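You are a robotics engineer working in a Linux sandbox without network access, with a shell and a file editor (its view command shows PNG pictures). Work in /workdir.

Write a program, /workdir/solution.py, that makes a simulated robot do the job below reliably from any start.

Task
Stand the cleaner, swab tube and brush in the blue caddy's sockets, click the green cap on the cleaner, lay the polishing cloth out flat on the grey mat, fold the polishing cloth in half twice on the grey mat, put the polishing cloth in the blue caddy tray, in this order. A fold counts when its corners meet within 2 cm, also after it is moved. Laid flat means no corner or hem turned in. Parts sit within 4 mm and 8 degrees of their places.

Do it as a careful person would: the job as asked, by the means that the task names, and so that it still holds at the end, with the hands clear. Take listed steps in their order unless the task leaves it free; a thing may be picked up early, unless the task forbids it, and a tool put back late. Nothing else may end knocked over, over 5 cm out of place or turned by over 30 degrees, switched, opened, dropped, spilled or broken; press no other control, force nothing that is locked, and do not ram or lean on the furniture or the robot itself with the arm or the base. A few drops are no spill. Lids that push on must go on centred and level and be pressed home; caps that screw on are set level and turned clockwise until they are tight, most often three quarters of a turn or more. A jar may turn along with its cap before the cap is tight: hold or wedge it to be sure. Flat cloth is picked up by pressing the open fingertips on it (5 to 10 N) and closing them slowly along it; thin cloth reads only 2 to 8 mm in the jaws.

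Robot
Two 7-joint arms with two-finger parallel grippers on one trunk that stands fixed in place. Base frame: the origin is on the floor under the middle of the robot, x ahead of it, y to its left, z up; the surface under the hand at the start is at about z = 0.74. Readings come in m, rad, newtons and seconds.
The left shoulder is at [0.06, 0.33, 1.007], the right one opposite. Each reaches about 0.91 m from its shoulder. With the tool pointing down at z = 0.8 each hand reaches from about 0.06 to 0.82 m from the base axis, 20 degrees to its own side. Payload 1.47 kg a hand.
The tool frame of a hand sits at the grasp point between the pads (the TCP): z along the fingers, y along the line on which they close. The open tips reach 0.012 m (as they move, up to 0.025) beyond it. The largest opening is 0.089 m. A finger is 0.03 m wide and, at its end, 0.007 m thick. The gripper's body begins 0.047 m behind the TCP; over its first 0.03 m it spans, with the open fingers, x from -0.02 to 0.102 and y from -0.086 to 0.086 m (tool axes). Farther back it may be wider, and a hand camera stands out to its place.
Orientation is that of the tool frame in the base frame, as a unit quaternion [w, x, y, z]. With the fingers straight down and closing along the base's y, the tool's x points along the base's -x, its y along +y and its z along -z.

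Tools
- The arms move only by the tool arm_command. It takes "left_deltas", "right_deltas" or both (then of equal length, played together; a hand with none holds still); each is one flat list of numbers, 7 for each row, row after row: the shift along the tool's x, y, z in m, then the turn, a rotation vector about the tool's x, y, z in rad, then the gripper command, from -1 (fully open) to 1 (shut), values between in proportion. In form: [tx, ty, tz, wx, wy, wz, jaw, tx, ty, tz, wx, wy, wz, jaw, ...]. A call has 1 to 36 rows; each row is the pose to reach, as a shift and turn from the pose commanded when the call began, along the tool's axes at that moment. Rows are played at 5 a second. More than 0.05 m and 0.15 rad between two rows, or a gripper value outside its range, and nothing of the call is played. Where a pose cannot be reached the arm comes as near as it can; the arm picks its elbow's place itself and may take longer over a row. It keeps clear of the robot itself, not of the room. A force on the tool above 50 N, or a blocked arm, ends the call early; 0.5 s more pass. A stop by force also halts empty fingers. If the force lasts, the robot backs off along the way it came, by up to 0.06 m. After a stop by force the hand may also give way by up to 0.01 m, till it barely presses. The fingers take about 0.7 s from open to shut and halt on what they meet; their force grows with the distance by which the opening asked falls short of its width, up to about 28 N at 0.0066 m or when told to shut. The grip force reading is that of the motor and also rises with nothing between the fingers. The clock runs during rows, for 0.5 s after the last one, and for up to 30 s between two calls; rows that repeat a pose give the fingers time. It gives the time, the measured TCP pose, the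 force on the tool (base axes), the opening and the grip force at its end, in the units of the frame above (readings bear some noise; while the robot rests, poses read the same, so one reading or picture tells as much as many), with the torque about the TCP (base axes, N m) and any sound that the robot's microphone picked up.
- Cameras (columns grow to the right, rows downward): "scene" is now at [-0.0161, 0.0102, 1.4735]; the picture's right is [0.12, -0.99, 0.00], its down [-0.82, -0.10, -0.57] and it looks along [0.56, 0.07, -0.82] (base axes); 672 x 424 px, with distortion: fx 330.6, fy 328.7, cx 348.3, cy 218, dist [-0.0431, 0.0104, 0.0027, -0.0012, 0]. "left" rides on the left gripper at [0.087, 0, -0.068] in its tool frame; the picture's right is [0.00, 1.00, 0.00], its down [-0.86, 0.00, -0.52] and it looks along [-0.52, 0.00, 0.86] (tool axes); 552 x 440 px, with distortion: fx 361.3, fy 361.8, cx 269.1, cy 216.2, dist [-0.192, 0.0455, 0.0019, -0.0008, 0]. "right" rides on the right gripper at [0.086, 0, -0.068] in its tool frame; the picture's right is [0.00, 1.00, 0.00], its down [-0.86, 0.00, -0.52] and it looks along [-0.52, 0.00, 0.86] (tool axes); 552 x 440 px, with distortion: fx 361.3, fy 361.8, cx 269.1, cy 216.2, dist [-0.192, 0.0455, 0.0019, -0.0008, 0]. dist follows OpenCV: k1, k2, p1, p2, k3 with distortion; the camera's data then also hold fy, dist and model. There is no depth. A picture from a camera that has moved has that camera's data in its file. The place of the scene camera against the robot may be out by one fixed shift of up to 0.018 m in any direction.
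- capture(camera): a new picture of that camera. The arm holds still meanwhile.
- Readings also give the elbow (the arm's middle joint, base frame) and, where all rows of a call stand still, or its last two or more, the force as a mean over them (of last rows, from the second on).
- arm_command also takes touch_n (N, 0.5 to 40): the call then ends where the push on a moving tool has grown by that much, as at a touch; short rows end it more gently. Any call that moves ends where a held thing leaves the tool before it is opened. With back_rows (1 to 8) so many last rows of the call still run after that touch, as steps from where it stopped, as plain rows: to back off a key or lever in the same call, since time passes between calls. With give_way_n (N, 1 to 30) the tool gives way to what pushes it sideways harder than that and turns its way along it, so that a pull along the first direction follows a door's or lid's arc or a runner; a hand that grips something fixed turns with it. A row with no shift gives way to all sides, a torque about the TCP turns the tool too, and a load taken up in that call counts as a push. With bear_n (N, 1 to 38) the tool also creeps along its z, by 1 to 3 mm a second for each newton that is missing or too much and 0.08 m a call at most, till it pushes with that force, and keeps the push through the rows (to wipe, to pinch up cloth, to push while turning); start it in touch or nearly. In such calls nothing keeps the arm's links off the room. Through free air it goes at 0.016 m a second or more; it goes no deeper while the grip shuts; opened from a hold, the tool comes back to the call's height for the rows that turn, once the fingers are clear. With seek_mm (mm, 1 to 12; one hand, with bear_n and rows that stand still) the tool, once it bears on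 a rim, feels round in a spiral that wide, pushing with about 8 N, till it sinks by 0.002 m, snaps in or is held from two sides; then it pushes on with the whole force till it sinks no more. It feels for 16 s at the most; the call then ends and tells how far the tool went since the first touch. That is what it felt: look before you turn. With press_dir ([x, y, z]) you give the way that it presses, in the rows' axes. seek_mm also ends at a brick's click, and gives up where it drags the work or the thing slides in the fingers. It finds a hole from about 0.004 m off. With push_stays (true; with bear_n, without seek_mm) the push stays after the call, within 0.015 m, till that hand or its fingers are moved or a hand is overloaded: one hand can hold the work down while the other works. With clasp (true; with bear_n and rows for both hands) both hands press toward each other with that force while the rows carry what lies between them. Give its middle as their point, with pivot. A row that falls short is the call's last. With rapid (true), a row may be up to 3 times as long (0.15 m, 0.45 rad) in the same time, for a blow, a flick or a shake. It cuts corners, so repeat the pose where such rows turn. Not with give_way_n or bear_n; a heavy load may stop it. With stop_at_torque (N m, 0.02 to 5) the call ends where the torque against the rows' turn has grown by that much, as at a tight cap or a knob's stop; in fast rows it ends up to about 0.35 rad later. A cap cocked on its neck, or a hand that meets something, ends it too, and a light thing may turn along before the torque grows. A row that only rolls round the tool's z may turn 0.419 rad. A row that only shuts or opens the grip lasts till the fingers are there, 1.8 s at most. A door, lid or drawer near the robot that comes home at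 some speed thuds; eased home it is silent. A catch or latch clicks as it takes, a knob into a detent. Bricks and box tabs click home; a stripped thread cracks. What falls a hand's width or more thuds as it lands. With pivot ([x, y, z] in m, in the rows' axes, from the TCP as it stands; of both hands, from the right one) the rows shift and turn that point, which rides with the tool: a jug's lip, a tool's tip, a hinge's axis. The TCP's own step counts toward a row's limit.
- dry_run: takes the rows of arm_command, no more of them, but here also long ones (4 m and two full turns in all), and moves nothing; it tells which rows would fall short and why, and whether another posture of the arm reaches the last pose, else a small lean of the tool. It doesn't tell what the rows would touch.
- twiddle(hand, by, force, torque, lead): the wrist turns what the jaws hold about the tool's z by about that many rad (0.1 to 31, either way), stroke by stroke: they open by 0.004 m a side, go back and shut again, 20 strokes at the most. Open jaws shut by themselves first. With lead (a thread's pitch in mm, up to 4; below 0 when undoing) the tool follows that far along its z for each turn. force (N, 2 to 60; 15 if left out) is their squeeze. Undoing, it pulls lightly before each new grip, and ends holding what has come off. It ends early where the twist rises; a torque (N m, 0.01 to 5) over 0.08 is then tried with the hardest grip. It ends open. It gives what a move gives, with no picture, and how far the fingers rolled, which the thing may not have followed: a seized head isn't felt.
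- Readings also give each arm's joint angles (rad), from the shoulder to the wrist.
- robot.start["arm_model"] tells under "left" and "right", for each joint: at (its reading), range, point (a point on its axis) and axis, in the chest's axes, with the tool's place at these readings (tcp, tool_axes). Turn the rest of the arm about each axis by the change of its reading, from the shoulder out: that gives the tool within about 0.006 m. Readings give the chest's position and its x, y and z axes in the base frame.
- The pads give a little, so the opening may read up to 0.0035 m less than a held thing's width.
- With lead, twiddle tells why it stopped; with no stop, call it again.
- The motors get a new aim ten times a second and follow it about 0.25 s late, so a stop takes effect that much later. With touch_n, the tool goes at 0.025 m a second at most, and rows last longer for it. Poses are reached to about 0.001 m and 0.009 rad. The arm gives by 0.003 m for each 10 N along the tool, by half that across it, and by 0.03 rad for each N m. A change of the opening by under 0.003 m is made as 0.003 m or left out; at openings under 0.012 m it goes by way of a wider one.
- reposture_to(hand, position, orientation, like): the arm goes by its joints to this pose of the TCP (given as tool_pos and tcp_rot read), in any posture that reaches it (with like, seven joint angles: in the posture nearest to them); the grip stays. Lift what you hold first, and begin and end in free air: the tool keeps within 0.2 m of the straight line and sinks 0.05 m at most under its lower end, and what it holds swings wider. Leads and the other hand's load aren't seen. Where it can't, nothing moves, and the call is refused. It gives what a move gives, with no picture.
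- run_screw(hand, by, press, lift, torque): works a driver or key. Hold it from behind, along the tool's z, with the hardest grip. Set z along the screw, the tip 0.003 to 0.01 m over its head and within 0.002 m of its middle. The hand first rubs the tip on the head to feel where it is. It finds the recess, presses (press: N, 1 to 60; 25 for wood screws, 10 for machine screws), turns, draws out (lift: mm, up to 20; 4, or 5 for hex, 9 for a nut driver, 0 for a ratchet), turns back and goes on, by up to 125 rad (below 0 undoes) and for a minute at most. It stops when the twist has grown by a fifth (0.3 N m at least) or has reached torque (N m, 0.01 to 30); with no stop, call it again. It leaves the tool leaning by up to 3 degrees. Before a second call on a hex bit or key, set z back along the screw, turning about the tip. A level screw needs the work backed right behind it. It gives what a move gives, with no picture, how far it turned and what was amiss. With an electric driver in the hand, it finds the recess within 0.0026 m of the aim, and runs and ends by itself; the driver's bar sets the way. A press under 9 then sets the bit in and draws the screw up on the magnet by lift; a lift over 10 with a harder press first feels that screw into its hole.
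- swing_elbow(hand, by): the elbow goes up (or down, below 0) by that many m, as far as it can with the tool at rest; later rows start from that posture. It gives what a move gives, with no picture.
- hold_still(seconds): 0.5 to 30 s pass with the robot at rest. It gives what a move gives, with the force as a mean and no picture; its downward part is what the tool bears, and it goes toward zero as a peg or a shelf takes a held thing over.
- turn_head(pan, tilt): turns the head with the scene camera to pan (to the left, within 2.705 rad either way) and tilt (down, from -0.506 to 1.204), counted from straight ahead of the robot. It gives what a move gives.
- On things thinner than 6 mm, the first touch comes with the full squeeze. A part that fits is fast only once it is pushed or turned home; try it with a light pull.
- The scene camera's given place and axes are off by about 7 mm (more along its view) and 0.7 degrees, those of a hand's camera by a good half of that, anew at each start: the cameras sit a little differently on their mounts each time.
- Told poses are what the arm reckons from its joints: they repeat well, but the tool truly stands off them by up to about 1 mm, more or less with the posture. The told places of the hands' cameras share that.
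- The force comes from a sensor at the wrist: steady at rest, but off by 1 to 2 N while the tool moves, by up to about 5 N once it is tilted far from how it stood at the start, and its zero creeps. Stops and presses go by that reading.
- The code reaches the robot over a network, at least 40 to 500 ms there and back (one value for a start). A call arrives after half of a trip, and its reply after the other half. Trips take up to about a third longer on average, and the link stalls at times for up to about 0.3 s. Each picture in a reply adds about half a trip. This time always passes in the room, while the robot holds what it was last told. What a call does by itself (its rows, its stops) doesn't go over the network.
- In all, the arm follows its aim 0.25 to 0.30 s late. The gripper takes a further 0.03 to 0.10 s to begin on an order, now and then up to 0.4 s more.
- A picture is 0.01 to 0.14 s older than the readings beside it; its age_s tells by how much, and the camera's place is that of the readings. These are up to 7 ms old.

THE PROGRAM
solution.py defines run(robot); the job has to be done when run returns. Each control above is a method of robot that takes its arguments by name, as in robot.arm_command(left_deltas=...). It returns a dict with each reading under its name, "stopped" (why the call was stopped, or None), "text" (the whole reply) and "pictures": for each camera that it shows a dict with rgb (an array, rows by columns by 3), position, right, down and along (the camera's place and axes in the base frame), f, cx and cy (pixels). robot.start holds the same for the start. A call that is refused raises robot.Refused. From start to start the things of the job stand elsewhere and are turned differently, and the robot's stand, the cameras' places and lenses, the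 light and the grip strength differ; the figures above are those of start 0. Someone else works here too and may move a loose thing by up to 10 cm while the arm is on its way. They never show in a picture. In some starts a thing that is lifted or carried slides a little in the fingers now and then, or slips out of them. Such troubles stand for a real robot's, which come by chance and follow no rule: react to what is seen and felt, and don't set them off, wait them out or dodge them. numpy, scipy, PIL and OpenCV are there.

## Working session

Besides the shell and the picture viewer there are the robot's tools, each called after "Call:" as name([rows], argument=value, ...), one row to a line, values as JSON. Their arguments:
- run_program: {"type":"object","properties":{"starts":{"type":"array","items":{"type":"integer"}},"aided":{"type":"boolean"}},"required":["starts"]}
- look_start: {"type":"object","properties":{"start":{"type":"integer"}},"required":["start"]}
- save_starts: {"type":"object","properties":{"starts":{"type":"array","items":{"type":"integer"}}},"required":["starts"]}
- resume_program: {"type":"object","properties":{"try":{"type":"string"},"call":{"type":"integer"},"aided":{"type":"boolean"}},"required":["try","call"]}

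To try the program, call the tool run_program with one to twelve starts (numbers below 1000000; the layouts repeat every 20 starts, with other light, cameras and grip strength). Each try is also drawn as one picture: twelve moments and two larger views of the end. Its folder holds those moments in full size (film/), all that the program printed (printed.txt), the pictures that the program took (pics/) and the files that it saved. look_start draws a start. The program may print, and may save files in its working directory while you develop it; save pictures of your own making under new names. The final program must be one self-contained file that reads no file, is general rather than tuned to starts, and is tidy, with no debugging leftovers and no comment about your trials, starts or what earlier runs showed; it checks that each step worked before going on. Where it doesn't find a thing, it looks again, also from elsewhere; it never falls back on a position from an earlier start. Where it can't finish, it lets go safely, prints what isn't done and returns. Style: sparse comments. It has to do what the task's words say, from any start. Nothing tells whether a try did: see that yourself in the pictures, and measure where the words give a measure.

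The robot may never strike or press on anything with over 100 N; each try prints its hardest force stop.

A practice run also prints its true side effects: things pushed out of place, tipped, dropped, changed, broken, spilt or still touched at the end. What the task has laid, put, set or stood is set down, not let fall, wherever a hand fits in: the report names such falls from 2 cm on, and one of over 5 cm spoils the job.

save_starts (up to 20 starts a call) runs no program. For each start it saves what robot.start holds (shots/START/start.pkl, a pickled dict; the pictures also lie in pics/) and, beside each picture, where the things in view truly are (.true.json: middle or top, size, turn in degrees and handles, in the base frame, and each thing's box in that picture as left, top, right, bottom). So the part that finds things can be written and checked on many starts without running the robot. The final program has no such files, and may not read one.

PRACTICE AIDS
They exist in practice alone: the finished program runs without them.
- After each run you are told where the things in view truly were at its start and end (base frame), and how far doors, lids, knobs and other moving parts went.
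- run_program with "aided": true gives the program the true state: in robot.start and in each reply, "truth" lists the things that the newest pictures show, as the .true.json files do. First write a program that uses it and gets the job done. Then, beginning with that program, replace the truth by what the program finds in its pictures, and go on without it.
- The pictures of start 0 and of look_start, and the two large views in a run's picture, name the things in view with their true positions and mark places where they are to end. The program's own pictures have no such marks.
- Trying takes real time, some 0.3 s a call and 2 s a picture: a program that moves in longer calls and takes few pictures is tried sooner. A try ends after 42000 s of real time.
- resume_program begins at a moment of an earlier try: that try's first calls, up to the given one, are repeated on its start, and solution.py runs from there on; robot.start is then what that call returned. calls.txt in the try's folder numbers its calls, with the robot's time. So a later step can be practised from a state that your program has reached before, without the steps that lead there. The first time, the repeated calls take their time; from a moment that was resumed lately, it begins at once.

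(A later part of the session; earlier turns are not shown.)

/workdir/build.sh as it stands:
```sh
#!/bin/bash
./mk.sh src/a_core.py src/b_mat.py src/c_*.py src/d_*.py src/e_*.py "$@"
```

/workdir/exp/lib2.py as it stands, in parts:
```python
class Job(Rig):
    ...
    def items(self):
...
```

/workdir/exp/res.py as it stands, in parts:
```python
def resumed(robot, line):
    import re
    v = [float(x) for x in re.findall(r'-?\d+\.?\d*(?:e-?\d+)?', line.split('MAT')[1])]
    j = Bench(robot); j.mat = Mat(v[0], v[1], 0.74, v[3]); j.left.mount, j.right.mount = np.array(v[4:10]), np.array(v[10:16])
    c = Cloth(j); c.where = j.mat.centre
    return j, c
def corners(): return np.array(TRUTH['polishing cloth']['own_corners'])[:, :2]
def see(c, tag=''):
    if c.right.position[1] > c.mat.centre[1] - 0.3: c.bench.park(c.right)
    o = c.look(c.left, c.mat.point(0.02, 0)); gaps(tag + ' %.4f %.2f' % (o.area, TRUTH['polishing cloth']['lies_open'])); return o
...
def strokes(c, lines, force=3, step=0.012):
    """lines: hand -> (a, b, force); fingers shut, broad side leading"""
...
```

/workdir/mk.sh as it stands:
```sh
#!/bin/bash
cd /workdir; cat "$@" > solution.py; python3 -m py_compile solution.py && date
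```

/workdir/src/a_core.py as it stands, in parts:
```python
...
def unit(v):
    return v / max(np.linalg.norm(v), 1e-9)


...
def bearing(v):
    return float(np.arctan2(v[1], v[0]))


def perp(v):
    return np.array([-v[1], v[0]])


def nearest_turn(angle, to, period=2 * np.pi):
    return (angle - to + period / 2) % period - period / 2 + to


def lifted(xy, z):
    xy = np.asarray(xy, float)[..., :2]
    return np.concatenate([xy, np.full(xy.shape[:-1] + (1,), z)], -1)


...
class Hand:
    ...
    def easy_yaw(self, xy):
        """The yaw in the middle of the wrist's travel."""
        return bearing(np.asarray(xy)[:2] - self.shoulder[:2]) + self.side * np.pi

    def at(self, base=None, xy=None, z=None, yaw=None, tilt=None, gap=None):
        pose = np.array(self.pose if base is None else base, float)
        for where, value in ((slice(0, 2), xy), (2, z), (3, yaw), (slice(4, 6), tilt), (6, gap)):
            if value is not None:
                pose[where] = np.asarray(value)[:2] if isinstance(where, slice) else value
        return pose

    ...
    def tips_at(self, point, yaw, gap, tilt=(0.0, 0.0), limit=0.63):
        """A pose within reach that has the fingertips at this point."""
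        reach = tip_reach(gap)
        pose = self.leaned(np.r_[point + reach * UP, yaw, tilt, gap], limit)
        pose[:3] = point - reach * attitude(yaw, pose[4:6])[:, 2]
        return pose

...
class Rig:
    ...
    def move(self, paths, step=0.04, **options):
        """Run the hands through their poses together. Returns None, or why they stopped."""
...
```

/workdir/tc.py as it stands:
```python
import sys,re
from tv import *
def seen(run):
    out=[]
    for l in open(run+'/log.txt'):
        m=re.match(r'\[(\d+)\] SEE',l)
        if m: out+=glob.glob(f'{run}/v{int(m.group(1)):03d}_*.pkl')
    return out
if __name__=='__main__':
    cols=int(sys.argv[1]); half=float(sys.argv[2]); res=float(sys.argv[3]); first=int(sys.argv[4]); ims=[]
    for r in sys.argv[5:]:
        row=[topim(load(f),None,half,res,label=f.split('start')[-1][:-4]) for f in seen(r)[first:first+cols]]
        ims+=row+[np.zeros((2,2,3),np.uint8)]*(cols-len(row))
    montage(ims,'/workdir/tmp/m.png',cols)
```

Call:
resume_program(try="007_start2", call=111, aided=true)

```text
start 2: the program ran to its end; ended at 425 s after 50 calls; force stops 0; side effects: none; picture: runs/009_start2/film.png
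truly, at the start (base frame, m): screen cleaner middle [0.334, -0.077, 0.791], turned -174.0 degrees; swab tube middle [0.319, 0.025, 0.779], turned 59.0 degrees; dust brush middle [0.353, -0.272, 0.79], turned -119.0 degrees; cleaner cap middle [0.386, -0.149, 0.754], turned 160.0 degrees; polishing cloth middle [0.481, 0.357, 0.756], its own corners [[0.452, 0.328, 0.741], [0.505, 0.28, 0.752], [0.574, 0.447, 0.741], [0.433, 0.388, 0.741]], 25% lying open; grey mat top [0.52, 0.14, 0.74], turned -90.0 degrees; blue caddy tray top [0.525, -0.165, 0.744], turned -90.0 degrees; cleaning caddy middle [0.553, -0.165, 0.756], turned -90.0 degrees; bench supply middle [0.546, -0.43, 0.81], turned -90.0 degrees; dead battery middle [0.416, 0.538, 0.742], turned -90.0 degrees; red test lead middle [0.38, -0.466, 0.743]
truly, at the end (base frame, m): screen cleaner middle [0.652, -0.098, 0.795], turned -166.0 degrees; swab tube middle [0.653, -0.167, 0.783], turned 24.0 degrees; dust brush middle [0.653, -0.229, 0.794], turned -117.0 degrees; cleaner cap middle [0.652, -0.098, 0.838], turned 146.0 degrees; polishing cloth middle [0.566, 0.166, 0.744], its own corners [[0.559, 0.009, 0.744], [0.489, 0.008, 0.741], [0.456, 0.302, 0.741], [0.549, 0.286, 0.751]], 59% lying open; grey mat top [0.52, 0.14, 0.74], turned -90.0 degrees; blue caddy tray top [0.525, -0.164, 0.744], turned -90.0 degrees; cleaning caddy middle [0.553, -0.164, 0.756], turned -90.0 degrees; bench supply middle [0.546, -0.43, 0.81], turned -90.0 degrees; red test lead middle [0.38, -0.466, 0.743]; black test lead middle [0.275, -0.466, 0.743]
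```

```bash
cd /workdir; R=$(ls -d runs/* | tail -1); cut -c1-140 $R/log.txt | grep -E "SEE|PINCH|SPAN|bear"; python tc.py 5 0.2 0.0011 0 $R
```

```text
[2] SEE start 0.0777 0.89 [262. 280. 268. 242.] [404. 335.]
[4]   . l t279 r131 [ 0.393  0.253  0.766  2.279  0.002 -0.001  0.   ] w 0.0029 F [-0.9 -0.6  7.7] {'bear_n': 8}  
[4]   . r t279 r131 [ 0.393  0.031  0.766 -2.407  0.009  0.005  0.   ] w 0.0048 F [-0.3  0.7  7.9] {'bear_n': 8}  
[5] PINCH [0.0029, 0.0024]
[7] SPAN 0.2158552845523353
[14] SEE far0 0.0672 0.76 [266. 234. 281. 146.] [349. 306.]
[16]   . l t319 r458 [ 0.612  0.252  0.767  4.174  0.005 -0.004  0.   ] w 0.0048 F [-0.6 -1.4  7.9] {'bear_n': 8}  
[16]   . r t319 r458 [ 0.627  0.024  0.767 -4.066  0.016  0.005  0.   ] w 0.0084 F [-0.5  0.4  8.9] {'bear_n': 8}  
[17] PINCH [0.0024, 0.0029]
[19] SPAN 0.26667675019074827
[26] SEE far1 0.0554 0.64 [268. 223. 286. 124.] [318. 325.]
[28]   . l t362 r786 [ 0.534  0.244  0.766  5.061  0.004 -0.005  0.   ] w 0.004 F [-2.9 -3.2  7.2] {'bear_n': 8}  
[28]   . r t362 r786 [ 0.475  0.041  0.766 -2.354  0.006  0.     0.   ] w 0.0024 F [-1.1  0.9  8.9] {'bear_n': 8}  
[29] PINCH [0.0016, 0.0024]
[31] SPAN 0.2152634465883748
[38] SEE far0 0.0683 0.79 [262. 196. 295. 199.] [356. 325.]
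[40]   . l t399 r1048 [ 0.596  0.249  0.766  4.091  0.013 -0.004  0.   ] w 0.0012 F [ 0.9 -1.6  7.3] {'bear_n': 8}  
[40]   . r t399 r1048 [ 0.608  0.038  0.766 -4.06   0.006  0.008  0.   ] w 0.0019 F [-0.6  0.9  8.6] {'bear_n': 8}  
[41] PINCH [0.0012, 0.0019]
[43] SPAN 0.2348465992605847
[50] SEE far1 0.0511 0.59 [277.  70. 296.  95.] [311. 285.]
```

View /workdir/tmp/m.png

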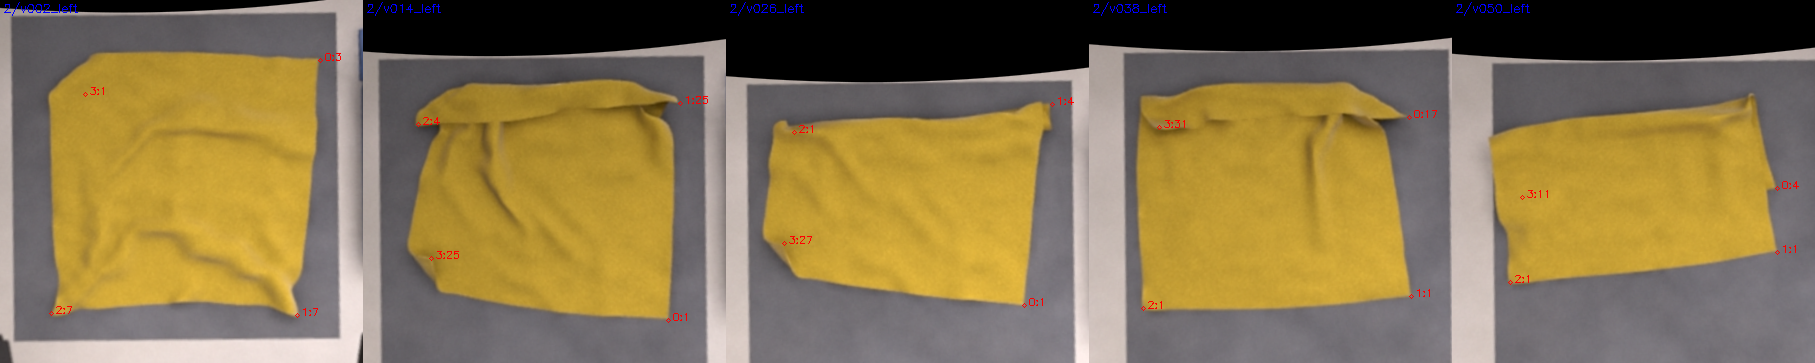

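```bash
cd /workdir; grep -h TOUCH runs/007_start{2,3,9}/log.txt | tr '\n' ' '
cat >> exp/res.py <<'E'
def plough(c, lines, up=0.003, step=0.012):
    P = {}
    for h, (a, b) in lines.items():
        P[h] = h.tips_at(lifted(a, c.mat.z + up), nearest_turn(bearing(perp(b - a)), h.easy_yaw(a), np.pi), 0.0, limit=0.645), h.tips_at(lifted(b, c.mat.z + up), nearest_turn(bearing(perp(b - a)), h.easy_yaw(a), np.pi), 0.0, limit=0.645)
    c.bench.move({h: [h.at(p, z=p[2] + 0.08), h.at(p, z=p[2] + 0.01)] for h, (p, q) in P.items()})
    c.bench.move({h: [p, p, q] for h, (p, q) in P.items()}, step=step)
    c.bench.move({h: [h.at(z=p[2] + 0.02), h.at(z=p[2] + 0.1)] for h, (p, q) in P.items()})
E
cat > exp/e9.py <<E
def run(robot):
    j, c = resumed(robot, '''$(cat tmp/mat2.txt)''')
    L, R = j.hands
    o = see(c, 'start'); C = corners(); d = unit(C[3] - C[1]); x = np.array([1., 0]); y = np.array([0, 1.])
    plough(c, {L: (C[3] - 0.03 * d, C[3] + 0.08 * d)}, 0.004); o = see(c, 'corner'); C = corners()
    plough(c, {L: (C[2] - 0.03 * x - 0.04 * y, C[2] + 0.1 * x - 0.04 * y), R: (C[1] - 0.05 * x + 0.05 * y, C[1] + 0.08 * x + 0.05 * y)}, 0.004); o = see(c, 'lip'); C = corners()
    for a, b in ((2, 0), (3, 1)):
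        d = unit(C[a] - C[b])
        strokes(c, {L: (C[a] - 0.035 * d, C[a] - 0.005 * d, 3), R: (C[b] + 0.035 * d, C[b] + 0.005 * d, 3)}); o = see(c, 'diag'); C = corners()
E
./build.sh src/z_dev.py exp/res.py exp/e9.py; grep -n capture runs/009_start2/calls.txt | sed -n '24,40p' | tr '\n' ' '; tail -1 runs/009_start2/calls.txt
```

```text
[11] TOUCH 0.7397800979472064 [22] TOUCH 0.7400000980780701 [11] TOUCH 0.740010392288332 [22] TOUCH 0.7402300490287308 [11] TOUCH 0.7400900979385925 [22] TOUCH 0.7392401961520177 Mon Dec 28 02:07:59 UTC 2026
132:132 330.0 s capture 137:137 347.2 s capture 144:144 370.8 s capture 149:149 390.3 s capture 156:156 408.4 s capture 161:161 424.8 s capture 161 424.8 s capture
```

```bash
cd /workdir && ls && wc -l src/* exp/*
```

```text
__pycache__
build.sh
exp
mk.sh
pics
runs
shots
solution.py
src
start0
tc.py
tmp
tools_k.py
tools_m.py
tools_v.py
tv.py
  234 src/a_core.py
  100 src/b_mat.py
   34 src/c_caddy.py
   87 src/c_cloth_see.py
   36 src/d_bench.py
  216 src/e_cloth.py
   32 src/z_dev.py
   78 exp/base0.py
   22 exp/e1.py
   22 exp/e2.py
   20 exp/e3.py
   13 exp/e4.py
    7 exp/e5.py
   42 exp/e6.py
   13 exp/e7.py
    8 exp/e8.py
    9 exp/e9.py
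   26 exp/lib1.py
  155 exp/lib2.py
   60 exp/res.py
 1214 total
```

```bash
cd /workdir && cat src/a_core.py src/d_bench.py src/z_dev.py
```

```text
"""Pack the cleaning caddy: stand the three items in their sockets, cap the cleaner,
spread the polishing cloth on the mat, fold it twice and put it in the tray."""
import cv2
import numpy as np
from scipy import ndimage
from scipy.optimize import least_squares
from scipy.spatial.transform import Rotation

OPEN = 0.0888
UP = np.array([0.0, 0.0, 1.0])


class Unfinished(Exception):
    pass


def unit(v):
    return v / max(np.linalg.norm(v), 1e-9)


def heading(angle):
    return np.array([np.cos(angle), np.sin(angle)])


def bearing(v):
    return float(np.arctan2(v[1], v[0]))


def perp(v):
    return np.array([-v[1], v[0]])


def nearest_turn(angle, to, period=2 * np.pi):
    return (angle - to + period / 2) % period - period / 2 + to


def lifted(xy, z):
    xy = np.asarray(xy, float)[..., :2]
    return np.concatenate([xy, np.full(xy.shape[:-1] + (1,), z)], -1)


def attitude(yaw, tilt=(0.0, 0.0)):
    """Tool axes for fingers down, turned by yaw, then swung towards the level vector tilt."""
    swing = Rotation.from_rotvec([tilt[1], -tilt[0], 0.0])
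    return (swing * Rotation.from_euler("yz", [np.pi, yaw])).as_matrix()


def tip_reach(gap):
    """How far the fingertips stand beyond the TCP at this opening."""
    return float(np.interp(gap, [0, 0.015, 0.03, 0.05, 0.07, OPEN],
                           [0.0245, 0.0252, 0.0248, 0.0228, 0.0187, 0.0124]))


# ---------------------------------------------------------------- cameras

class View:
    """A picture with its camera model; mount is a correction (shift, turn) in camera axes."""

    def __init__(self, picture, mount=np.zeros(6)):
        self.picture = picture
        self.rgb = np.asarray(picture["rgb"], np.uint8)
        axes = Rotation.from_matrix(np.array([picture[k] for k in ("right", "down", "along")]).T)
        self.origin = np.asarray(picture["position"], float) + axes.apply(mount[:3])
        self.axes = (axes * Rotation.from_rotvec(mount[3:])).as_matrix()
        self.focal = np.array([picture["f"], picture.get("fy", picture["f"])])
        self.centre = np.array([picture["cx"], picture["cy"]])
        self.dist = np.asarray(picture.get("dist", np.zeros(5)), float)

    def _distort(self, n):
        k1, k2, p1, p2, k3 = self.dist
        x, y = n[..., 0], n[..., 1]
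        r = x * x + y * y
        gain = 1 + r * (k1 + r * (k2 + r * k3))
        return np.stack([x * gain + 2 * p1 * x * y + p2 * (r + 2 * x * x),
                         y * gain + p1 * (r + 2 * y * y) + 2 * p2 * x * y], -1)

    def project(self, points):
        local = (np.asarray(points, float) - self.origin) @ self.axes
        n = np.clip(local[..., :2] / np.maximum(local[..., 2:], 1e-4), -1.6, 1.6)
        return self._distort(n) * self.focal + self.centre

    def rays(self, pixels):
        seen = (np.asarray(pixels, float) - self.centre) / self.focal
        n = seen.copy()
        for _ in range(15):
            n = n + seen - self._distort(n)
        return lifted(n, 1.0) @ self.axes.T

    def on_plane(self, pixels, z):
        rays = self.rays(pixels)
        return self.origin + rays * (z - self.origin[2]) / np.minimum(rays[..., 2:], -1e-3)

    def sample(self, image, points, outside=0):
        pixels = self.project(points).astype(np.float32)
        values = cv2.remap(image, pixels.reshape(-1, pixels.shape[-2], 2), None, cv2.INTER_LINEAR,
                           borderValue=(outside,) * 4)
        return values.reshape(pixels.shape[:-1] + image.shape[2:])


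# ---------------------------------------------------------------- arms

class Hand:
    """One arm. A pose is [x, y, z, yaw, tilt x, tilt y, opening]."""

    def __init__(self, rig, name):
        self.rig, self.name = rig, name
        self.side = 1 if name == "left" else -1
        self.shoulder = np.array([0.06, 0.33 * self.side, 1.007])
        self.mount = np.zeros(6)
        self.gap = self.width if self.width > 0.01 else 0.0

    def read(self, what):
        return np.array(self.rig.state[f"{self.name}_{what}"], float)

    @property
    def position(self):
        return self.read("tool_pos")

    @property
    def width(self):
        return float(self.read("grip_width"))

    @property
    def axes(self):
        return Rotation.from_quat(np.roll(self.read("tcp_rot"), -1)).as_matrix()

    @property
    def pose(self):
        axes = self.axes
        tilt = unit(axes[:2, 2]) * np.arccos(np.clip(-axes[2, 2], -1, 1))
        upright = attitude(0.0) @ attitude(0.0, tilt).T @ axes
        # The wrist joint's reading tells which whole turn the yaw is in.
        rough = self.easy_yaw(self.position) + self.side * self.read("joint angles")[6]
        return np.r_[self.position, nearest_turn(bearing(-upright[:, 0]), rough), tilt, self.gap]

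    def easy_yaw(self, xy):
        """The yaw in the middle of the wrist's travel."""
        return bearing(np.asarray(xy)[:2] - self.shoulder[:2]) + self.side * np.pi

    def at(self, base=None, xy=None, z=None, yaw=None, tilt=None, gap=None):
        pose = np.array(self.pose if base is None else base, float)
        for where, value in ((slice(0, 2), xy), (2, z), (3, yaw), (slice(4, 6), tilt), (6, gap)):
            if value is not None:
                pose[where] = np.asarray(value)[:2] if isinstance(where, slice) else value
        return pose

    def stretch(self, pose):
        """Distance from the shoulder to the wrist at this pose."""
        along = attitude(pose[3], pose[4:6])[:, 2]
        arm = pose[:3] - 0.247 * along - self.shoulder
        height = arm @ along
        return np.hypot(height, np.linalg.norm(arm - height * along) - 0.076)

    def leaned(self, pose, limit=0.62):
        """The pose, with the fingers swung outwards as far as the reach asks for."""
        pose = np.array(pose, float)
        outwards = unit(pose[:2] - self.shoulder[:2])
        for _ in range(60):
            if self.stretch(pose) <= limit:
                break
            pose[4:6] += 0.02 * outwards
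        return pose

    def tips_at(self, point, yaw, gap, tilt=(0.0, 0.0), limit=0.63):
        """A pose within reach that has the fingertips at this point."""
        reach = tip_reach(gap)
        pose = self.leaned(np.r_[point + reach * UP, yaw, tilt, gap], limit)
        pose[:3] = point - reach * attitude(yaw, pose[4:6])[:, 2]
        return pose

    @property
    def tips(self):
        return self.position + tip_reach(self.width) * self.axes[:, 2]

    def go(self, *poses, **options):
        return self.rig.move({self: poses}, **options)

    def grip(self, gaps, **options):
        """Rows that stand still and only work the fingers."""
        self.gap = gaps[-1]
        rows = [v for gap in gaps for v in (0, 0, 0, 0, 0, 0, jaw_command(gap))]
        return self.rig.call("arm_command", **{self.name + "_deltas": rows}, **options)

    def look(self):
        return View(self.rig.call("capture", camera=self.name)["pictures"][self.name], self.mount)

    def viewpoint(self, target, height, yaw, slant=0.0):
        """A pose whose camera looks at target from this height, slant off the vertical."""
        tilt = heading(yaw) * (slant - 0.43)
        eye = np.asarray(target, float) + lifted(-heading(yaw) * height * np.tan(slant), height)
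        return np.r_[eye - attitude(yaw, tilt) @ [0.087, 0.0, -0.068], yaw, tilt, OPEN]


def jaw_command(gap):
    return float(np.clip(1 - 2 * gap / OPEN, -1, 1))


class Rig:
    def __init__(self, robot):
        self.robot = robot
        self.state = dict(robot.start)
        self.left, self.right = Hand(self, "left"), Hand(self, "right")
        self.hands = (self.left, self.right)

    def call(self, control, **arguments):
        reply = getattr(self.robot, control)(**arguments)
        self.state.update(reply)
        return reply

    def move(self, paths, step=0.04, **options):
        """Run the hands through their poses together. Returns None, or why they stopped."""
        hands = list(paths)
        knots = np.array([[hand.pose, *paths[hand]] for hand in hands]).swapaxes(0, 1)
        rows = []
        for a, b in zip(knots, knots[1:]):
            change = np.abs(b - a)
            count = max(np.linalg.norm(change[:, :3], axis=1).max() / step,
                        np.linalg.norm(change[:, 3:6], axis=1).max() / 0.125, change[:, 6].max() / 0.03)
            rows += list(np.linspace(a, b, max(int(np.ceil(count)), 1) + 1)[1:])
        for part in np.array_split(np.array(rows), -(-len(rows) // 36)):
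            deltas = {}
            for hand, poses in zip(hands, part.swapaxes(0, 1)):
                position, axes = hand.position, hand.axes
                deltas[hand.name + "_deltas"] = [float(v) for p in poses for v in (
                    *((p[:3] - position) @ axes),
                    *Rotation.from_matrix(axes.T @ attitude(p[3], p[4:6])).as_rotvec(), jaw_command(p[6]))]
                hand.gap = poses[-1, 6]
            reply = self.call("arm_command", **deltas, **options)
            if reply["stopped"]:
                return reply["stopped"]
            if "bear_n" not in options and any(np.linalg.norm(hand.position - pose[:3]) > 0.012
                                               for hand, pose in zip(hands, part[-1])):
                return "fell short"
        return None


# ---------------------------------------------------------------- the bench

class Bench(Rig):
    """The robot at its bench: knows the mat, and where the hands wait."""

    mat = None

    def parked(self, hand):
        return hand.at(xy=(0.38, self.mat.centre[1] + hand.side * 0.36), z=1.02, yaw=hand.side * 2.7,
                       tilt=(0, 0), gap=OPEN)

    def park(self, *hands):
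        self.move({h: [h.at(z=max(h.position[2], 0.95)), self.parked(h)] for h in hands})

    def survey(self):
        self.mat = rough_mat(View(self.state['pictures']['scene']), 0.74)
        self.park(*self.hands)
        shots = []
        for h in self.hands:
            shots.append([])
            for turn, height, slant in ((0, 0.42, 0.1), (-1.3, 0.40, 0.35), (0.0, 0.30, 0.45), (1.3, 0.34, 0.0)):
                m = self.mat.point()
                h.go(h.leaned(h.viewpoint(m, height, h.easy_yaw(m) + turn * h.side, slant)))
                v = h.look(); shots[-1].append(v.picture)
                if len(shots[0]) == 1: self.mat = rough_mat(v, 0.74)
            spot = self.mat.point(0.0, -0.03)
            h.go(h.tips_at(spot + 0.02 * UP, h.easy_yaw(spot), 0.0))
            h.go(h.tips_at(spot - 0.01 * UP, h.easy_yaw(spot), 0.0), step=0.003, touch_n=3)
            top = h.tips[2] + 0.0003 * h.read('force')[2]; log('TOUCH', top)
            self.park(h)
        self.mat, mounts = calibrate(shots, self.mat)
        self.left.mount, self.right.mount = mounts
        log('MAT', self.mat.centre, self.mat.z, self.mat.angle, *mounts)
        self.mat.z = 0.74


# ---------------------------------------------------------------- DEV
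import pickle as _pk, time as _tm
_T0 = _tm.time(); _LOG = open('log.txt', 'w'); TRUTH = {}; _N = [0]
def log(*a):
    with np.printoptions(precision=4, suppress=True, linewidth=200):
        print('[%d]' % _N[0], *a, file=_LOG, flush=True)
_call = Rig.call
def _dev_call(self, control, **a):
    r = _call(self, control, **a); _N[0] += 1
    for t in r.get('truth') or []: TRUTH[t['name']] = t
    if control == 'capture':
        c = a['camera']; h = {'left': self.left, 'right': self.right}.get(c)
        p = dict(r['pictures'][c]); p['rgb'] = None
        _pk.dump(dict(pic=p, mount=h.mount if h else np.zeros(6), truth=dict(TRUTH), state={k: v for k, v in self.state.items() if k not in ('pictures', 'arm_model', 'truth', 'text')}), open('v%03d_%s.pkl' % (_N[0], c), 'wb'))
        t = TRUTH.get('polishing cloth')
        if t and 'own_corners' in t: log('  pic', c, t['own_corners'], t['lies_open'], t['top_z'])
    else:
        opts = {k: v for k, v in a.items() if not k.endswith('_deltas')}
        for h in self.hands:
            if h.name + '_deltas' in a or a.get('hand') == h.name:
                log('  .', h.name[0], 't%.0f r%.0f' % (r['time'], _tm.time() - _T0), np.round(h.pose, 3), 'w', h.width, 'F', h.read('force'), opts or '', (r['stopped'] or '')[:90], '|' + r['text'].split('\n')[-1][:200] if not r['text'].split('\n')[-1].startswith(('head', 'stopped')) else '')
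    return r
Rig.call = _dev_call
_init = Rig.__init__
def _dev_init(self, robot):
    _init(self, robot)
    for t in robot.start.get('truth') or []: TRUTH[t['name']] = t
Rig.__init__ = _dev_init
_KEYS = {0.4514: 0, 0.4545: 1, 0.4513: 2, 0.3882: 3, 0.4318: 4, 0.3903: 5, 0.4376: 6, 0.483: 7, 0.4424: 8, 0.438: 9}
def which(rig): return _KEYS.get(rig.robot.start['left_tool_pos'][0], -1)
```

```bash
cd /workdir && cat src/c_cloth_see.py src/e_cloth.py
```

```text
# ---------------------------------------------------------------- seeing the cloth

CLOTH_SIDE = 0.30


def yellowness(rgb):
    """About 1 on the cloth, 0 elsewhere, and in proportion across its outline."""
    rgb = cv2.GaussianBlur(rgb.astype(np.float32), (0, 0), 0.6)
    red, green, blue = np.moveaxis(rgb, -1, 0)
    excess = np.minimum(red, green) - blue
    sure = (excess > 0.25 * rgb.max(-1) + 4) & (green > 0.68 * red) & (green < 1.2 * red)
    weight = cv2.erode(sure.astype(np.float32), np.ones((3, 3)))
    level = cv2.blur(excess * weight, (9, 9)) / (cv2.blur(weight, (9, 9)) + 1e-6)
    edge = np.clip(excess / np.maximum(level, 20), 0, 1) * (level > 0)
    return np.maximum(edge, weight)


class Corner:
    """A bend of the outline: its tip, the two edges leaving it, and where they stop running straight."""

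    def __init__(self, ring, index):
        arms = [ring[(index + way * np.arange(1, 330)) % len(ring)] for way in (1, -1)]
        middles = [arm[6:36].mean(0) for arm in arms]
        self.edges = [np.linalg.svd(arm[6:36] - m, full_matrices=False)[2][0] for arm, m in zip(arms, middles)]
        self.edges = [e * np.sign(e @ (m - ring[index])) for e, m in zip(self.edges, middles)]
        self.angle = np.degrees(np.arccos(np.clip(self.edges[0] @ self.edges[1], -1, 1)))
        self.inward = unit(self.edges[0] + self.edges[1])
        run = np.linalg.lstsq(np.array([self.edges[0], -self.edges[1]]).T, middles[1] - middles[0], rcond=None)[0]
        self.tip = ring[index]
        self.blunt = np.linalg.norm(middles[0] + run[0] * self.edges[0] - self.tip)
        self.ends = []
        for arm in arms:
            for n in range(12, len(arm), 3):
                if np.abs((arm[6:n] - arm[6]) @ perp(unit(arm[n] - arm[6]))).max() > 0.002 + 0.00002 * n:
                    break
            self.ends.append(arm[n - 5])
        self.lengths = [np.linalg.norm(end - self.tip) for end in self.ends]
        self.square = 72 < self.angle < 108 and min(self.lengths) > 0.03 and self.blunt < 0.008


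class Outline:
    """The cloth's outline on the table top, counter-clockwise in steps of 1 mm."""

    CELL = 0.001

    def __init__(self, view, centre, z):
        self.view, self.z = view, z
        self.grid = plan_grid(centre, 0.4, self.CELL, z)
        plan = view.sample(yellowness(view.rgb), self.grid)
        mask = cv2.morphologyEx((plan > 0.5).astype(np.uint8), cv2.MORPH_OPEN, np.ones((3, 3)))
        contours = cv2.findContours(mask, cv2.RETR_EXTERNAL, cv2.CHAIN_APPROX_NONE)[0]
        contour = max(contours, key=cv2.contourArea, default=np.zeros((1, 1, 2), np.int32))
        self.mask = cv2.drawContours(np.zeros_like(mask), [contour], -1, 1, -1)
        self.area = self.mask.sum() * self.CELL ** 2
        self.corners = []
        if self.area < 0.004:
            return
        self.centre = self.grid[self.mask > 0].mean(0)[:2]
        ring = ndimage.gaussian_filter1d(self.grid[contour[:, 0, 1], contour[:, 0, 0], :2], 1.5, 0, mode="wrap")
        if cv2.contourArea(ring.astype(np.float32), True) < 0:
            ring = ring[::-1]
        run = np.r_[0, np.cumsum(np.linalg.norm(np.diff(ring, axis=0), axis=1))]
        self.ring = ring = np.stack([np.interp(np.arange(0, run[-1], 0.001), run, c) for c in ring.T], -1)
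        before, after = ring - np.roll(ring, 16, 0), np.roll(ring, -16, 0) - ring
        turn = np.arctan2(np.sum(perp(before.T).T * after, 1), np.sum(before * after, 1))
        peaks = (turn == ndimage.maximum_filter1d(turn, 31, mode="wrap")) & (turn > 0.6)
        self.corners = [Corner(ring, i) for i in np.flatnonzero(peaks)]

    def farthest(self, origin):
        return self.ring[np.argmax(np.linalg.norm(self.ring - origin, axis=1))]

    def corner_near(self, xy, within=0.025):
        near = [c for c in self.corners if np.linalg.norm(c.tip - xy) < within]
        return min(near, key=lambda c: np.linalg.norm(c.tip - xy), default=None)

    def hems(self):
        """Pairs of square corners that one whole hem joins."""
        square = [c for c in self.corners if c.square]
        return [(a, b) for a in square for b in square
                if -0.03 < np.linalg.norm(b.tip - a.tip) - CLOTH_SIDE < 0.012
                and min(a.edges[0] @ unit(b.tip - a.tip), b.edges[1] @ unit(a.tip - b.tip)) > 0.96]

    def box(self):
        """Corners of the smallest rectangle round the outline."""
        return cv2.boxPoints(cv2.minAreaRect(self.ring.astype(np.float32) * 1000)) / 1000.0


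# ---------------------------------------------------------------- handling the cloth

PINCH_GAP = 0.036


class Spot:
    """Where to pinch, and the direction of the ridge that the pinch raises."""

    def __init__(self, xy, ridge):
        self.xy, self.ridge = np.asarray(xy, float), unit(np.asarray(ridge, float))


def corner_spot(corner):
    return Spot(corner.tip + (0.03 if corner.angle > 72 else 0.04) * corner.inward, corner.inward)


def tip_spot(outline, tip):
    inward = unit(outline.ring[np.linalg.norm(outline.ring - tip, axis=1) < 0.06].mean(0) - tip)
    return Spot(tip + 0.032 * inward, inward)


def hem_spot(corner, k):
    along = unit(corner.ends[k] - corner.tip)
    inward = perp(along) * (1 - 2 * k)
    return Spot(corner.tip + np.clip(corner.lengths[k] - 0.03, 0.045, 0.11) * along + 0.014 * inward, inward)


class Cloth:
    def __init__(self, bench):
        self.bench, self.mat = bench, bench.mat
        self.left, self.right = bench.hands
        self.where = self.mat.point(0, 0.2)[:2]
        self.press = 0.002

    def look(self, hand, where=None):
        where = self.where if where is None else where[:2]
        for _ in range(3):
            aim = lifted(where - 0.05 * self.mat.ahead, self.mat.z)
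            yaw = nearest_turn(self.mat.angle + np.pi, hand.easy_yaw(aim))
            hand.go(hand.at(z=max(hand.position[2], self.mat.z + 0.14)),
                    hand.leaned(hand.viewpoint(aim, 0.45, yaw, 0.12)))
            outline = Outline(hand.look(), where, self.mat.z + 0.001)
            if not outline.corners:
                raise Unfinished("the cloth is not in sight")
            self.where = outline.centre
            if np.abs(self.mat.local(self.where) - self.mat.local(where)).max() < 0.07:
                break
            where = self.where
        return outline

    def pinch(self, spots, turn=0.0, draw=0.0):
        """Press the open fingertips on the spots and close them. turn is how far the wrists must turn later."""
        poses = {}
        for hand, spot in spots.items():
            others = sum((unit(s.xy - spot.xy) for s in spots.values()), np.zeros(2))
            easy = hand.easy_yaw(spot.xy) - turn / 2
            yaw = min((nearest_turn(bearing(way * spot.ridge), easy) for way in (1, -1)),
                      key=lambda y: abs(y - easy) - 1.2 * heading(y) @ others
                      + 9 * (abs(y - easy) + abs(turn) / 2 > 2.5))
            poses[hand] = hand.tips_at(lifted(spot.xy, self.mat.z), yaw, PINCH_GAP, limit=0.64), others
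        self.bench.move({h: [h.at(p, z=p[2] + 0.1), h.at(p, z=p[2] + 0.012)] for h, (p, _) in poses.items()})
        for hand, (pose, _) in poses.items():
            hand.go(hand.at(pose, z=pose[2] - 0.004), step=0.004, touch_n=3)
        self.bench.move({h: [h.at(xy=h.position[:2] + draw * t * others, z=h.position[2] - self.press,
                                  gap=PINCH_GAP * (1 - t)) for t in (0, 0, 0.15, 0.3, 0.45, 0.6, 0.8, 1, 1, 1)]
                         for h, (_, others) in poses.items()})
        self.bench.move({h: [h.at(z=h.position[2] + 0.03)] for h in spots}, step=0.015)
        log('PINCH', [h.width for h in spots])
        return all(hand.width > 0.0008 for hand in spots)

    def release(self, *hands, gap=0.045):
        self.bench.move({h: [h.at(gap=gap * t) for t in (0.25, 0.5, 0.75, 1, 1)]
                         + [h.at(gap=gap, z=h.position[2] + 0.02), h.at(gap=gap, z=self.mat.z + 0.15)] for h in hands})

    def trail(self, yaws, places, way, length, drag, tilt=0.0, low=0.004):
        """Lower the hanging cloth while drawing it along, so that it trails behind the places."""
        def poses(back, up, lean=0.0):
            return {h: h.tips_at(places[h] + lifted(-back * way, up), yaws[h], 0.0, -lean * way) for h in yaws}
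        full = length + drag
        start = poses(full, length + 0.04)
        self.bench.move({h: [h.at(z=max(h.position[2], self.mat.z + 0.75 * length)), start[h], start[h]] for h in yaws})
        path = [poses(full, length + 0.012), poses(full - 0.05, length - 0.025),
                poses(0.03, low + 0.014, tilt), poses(0.0, low, tilt)]
        if self.bench.move({h: [p[h] for p in path] for h in yaws}, step=0.025):
            self.bench.move({h: [path[-1][h]] for h in yaws})

    def draw_out(self, spot):
        """Hang the cloth from one spot and lay it out at full length. The left hand keeps hold."""
        if not self.pinch({self.left: spot}):
            return False
        yaw = nearest_turn(self.mat.angle, self.left.pose[3], np.pi)
        self.trail({self.left: yaw}, {self.left: self.mat.point(-0.01, 0.29)}, self.mat.left, 0.39, 0.02, low=0.015)
        self.where = self.mat.point(-0.01, 0.08)[:2]
        return self.left.width > 0.0008

    def stretch(self, left, length):
        """Lift the cloth with both hands and pull it taut across the mat. Returns their yaws and half the span."""
        line = self.left.tips[:2] - self.right.tips[:2]
        turn = nearest_turn(bearing(self.mat.left) - bearing(line), 0.0)
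        yaws = {h: h.pose[3] + turn for h in self.bench.hands}

        def poses(span, ahead=-0.03):
            return {h: h.tips_at(self.mat.point(ahead, left + h.side * span / 2, length + 0.05), yaws[h], 0.0)
                    for h in yaws}
        span = min(np.linalg.norm(line) - 0.01, 0.24)
        self.bench.move({h: [h.at(z=self.mat.z + 0.15), p] for h, p in poses(span).items()})
        if SHAKE and span > 0.2:
            self.bench.move({h: [poses(span, a)[h] for a in (0.03, -0.09, 0.03, -0.09, -0.03)] for h in yaws}, step=0.048)
        self.bench.move({h: [p] for h, p in poses(0.42).items()}, step=0.008, touch_n=3)
        span = np.linalg.norm(self.left.tips - self.right.tips) - 0.006
        log('SPAN', span, self.left.width, self.right.width); self.bench.call('capture', camera='scene')
        return yaws, span / 2

    def by_hands(self, a, b):
        """Share two spots out between the hands, with the turn that brings their line across the mat."""
        a, b = sorted((a, b), key=lambda s: -self.mat.local(s.xy)[1])
        return {self.left: a, self.right: b}, nearest_turn(bearing(self.mat.left) - bearing(a.xy - b.xy), 0.0)

    def open_up(self):
        """Both hands hold the cloth somewhere: lay it so that its lowest corners come out."""
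        yaws, half = self.stretch(0.06, 0.27)
        self.trail(yaws, {h: self.mat.point(0.12, 0.24 - half + h.side * half) for h in yaws}, self.mat.ahead, 0.26, 0.04,
                   low=0.01)
        self.where = self.mat.point(0.02, 0.06)[:2]

    def lay_by_hem(self, a, b, inside):
        spots, turn = self.by_hands(a, b)
        ahead = np.sign(perp(spots[self.left].xy - spots[self.right].xy) @ (inside - a.xy))
        if self.pinch(spots, turn, draw=0.012):
            yaws, half = self.stretch(0.0, 0.29)
            self.trail(yaws, {h: self.mat.point(0.126 * ahead, h.side * half) for h in yaws}, ahead * self.mat.ahead,
                       0.28, 0.05, low=LOW)
            self.where = self.mat.centre

    def is_flat(self, outline):
        hems = outline.hems()
        return (len(hems) == 4 and outline.area > 0.95 * CLOTH_SIDE ** 2 and all(a.blunt < 0.006 for a, _ in hems)
                and np.abs(self.mat.local(outline.ring)).max() < MAT_SIDE / 2)

    def tail_spot(self, outline, head):
        """A point on a hem near the end opposite head, well off the line between the two."""
        tail = outline.farthest(head)
        line = unit(tail - head)
        options = [hem_spot(c, k) for c in outline.corners for k in (0, 1)
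                   if np.linalg.norm(c.tip - tail) < 0.03 and c.lengths[k] > 0.05]
        return max(options, key=lambda s: abs((s.xy - head) @ perp(line)), default=None)

    def spread(self):
        last = None
        for _ in range(9):
            outline = self.look(self.left)
            log('SEE area %.4f' % outline.area, [(int(c.angle), int(1000 * c.blunt), [int(100 * l) for l in c.lengths]) for c in outline.corners if c.angle < 125], len(outline.hems()))
            if self.is_flat(outline):
                return outline
            if _tm.time() - _T0 > BUDGET: break
            hems = outline.hems()
            runs = [(c, k, outline.corner_near(c.ends[k])) for c in outline.corners for k in (0, 1)
                    if c.square and c.lengths[k] > 0.21]
            runs = [r for r in runs if r[2] is None or r[2].angle > 48]
            if hems:
                a, b = max(hems, key=lambda p: abs(self.mat.left @ (p[0].tip - p[1].tip)) - 10 * max(p[0].blunt, p[1].blunt))
                last = 'hem'; log('ACT', last)
                self.lay_by_hem(corner_spot(a), corner_spot(b), a.tip + 0.1 * a.inward)
            elif runs and last != 'run':
                c, k, end = max(runs, key=lambda r: min(r[2].angle if r[2] else 90, 90) + 100 * r[0].lengths[r[1]])
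                along = unit(c.ends[k] - c.tip); inward = perp(along) * (1 - 2 * k)
                other = corner_spot(end) if end and end.angle < 110 else Spot(c.ends[k] - 0.03 * along + 0.014 * inward, inward)
                last = 'run'; log('ACT', last)
                self.lay_by_hem(corner_spot(c), other, c.tip + 0.1 * c.inward)
            else:
                square = [hem_spot(c, int(np.argmax(c.lengths))) for c in outline.corners if c.square and max(c.lengths) > 0.07 and last]
                last = 'draw'; log('ACT', last, len(square))
                if self.draw_out(max(square, key=lambda s: s.xy[1]) if square else tip_spot(outline, outline.farthest(outline.centre))):
                    head = self.left.tips[:2]
                    outline = self.look(self.right, self.mat.point(0, 0.02)); log('SEE tail')
                    spot = self.tail_spot(outline, head) if not square else tip_spot(outline, outline.farthest(head))
                    if spot and self.pinch({self.right: spot}):
                        self.open_up()
            self.release(*[h for h in self.bench.hands if h.gap == 0])
            self.bench.park(self.right)
        raise Unfinished("the cloth is not laid flat")

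    def fold_once(self, outline):
        tips = [a.tip for a, _ in outline.hems()]
        sides = sorted(outline.hems(), key=lambda p: self.mat.local(p[0].tip + p[1].tip - self.mat.centre)[1])
        a, b = [(p[0].tip + p[1].tip) / 2 for p in (sides[0], sides[-1])]
        spots, turn = self.by_hands(Spot(a + 0.018 * unit(b - a), b - a), Spot(b + 0.018 * unit(a - b), b - a))
        if self.pinch(spots, turn):
            half = np.linalg.norm(self.left.tips - self.right.tips) / 2
            self.trail({h: h.pose[3] + turn for h in spots}, {h: self.mat.point(-0.06, h.side * half) for h in spots},
                       -self.mat.ahead, 0.135, 0.04, tilt=0.3, low=0.006)
        self.release(*spots, gap=0.03)
        self.bench.park(self.right)
        self.where = self.mat.centre

    def fold_again(self, outline):
        box = outline.box(); hand = self.right
        short = min(box[1] - box[0], box[2] - box[1], key=np.linalg.norm)
        if self.pinch({hand: Spot(box.mean(0), short)}):
            yaw = nearest_turn(self.mat.angle, hand.pose[3], np.pi)
            self.trail({hand: yaw}, {hand: self.mat.point(0, -0.06)}, -self.mat.left, 0.135, 0.04, tilt=0.3, low=0.008)
        self.release(hand, gap=0.03)

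    def stow(self, outline, tray):
        box = outline.box(); hand = self.right
        edge = min(((box[k] + box[k - 1]) / 2 for k in range(4)), key=lambda p: self.mat.local(p)[1])
        inward = unit(box.mean(0) - edge)
        if self.pinch({hand: Spot(edge + 0.03 * inward, perp(inward))}):
            yaw = hand.pose[3]
            yaw = nearest_turn(self.mat.angle + np.pi / 2, hand.easy_yaw(tray) - 0.5, np.pi)
            hand.go(hand.at(z=self.mat.z + 0.2))
            self.trail({hand: yaw}, {hand: lifted(tray - 0.05 * self.mat.ahead, self.mat.z + 0.004)}, -self.mat.ahead,
                       0.115, 0.015, low=0.012)
        self.release(hand, gap=0.03)
```

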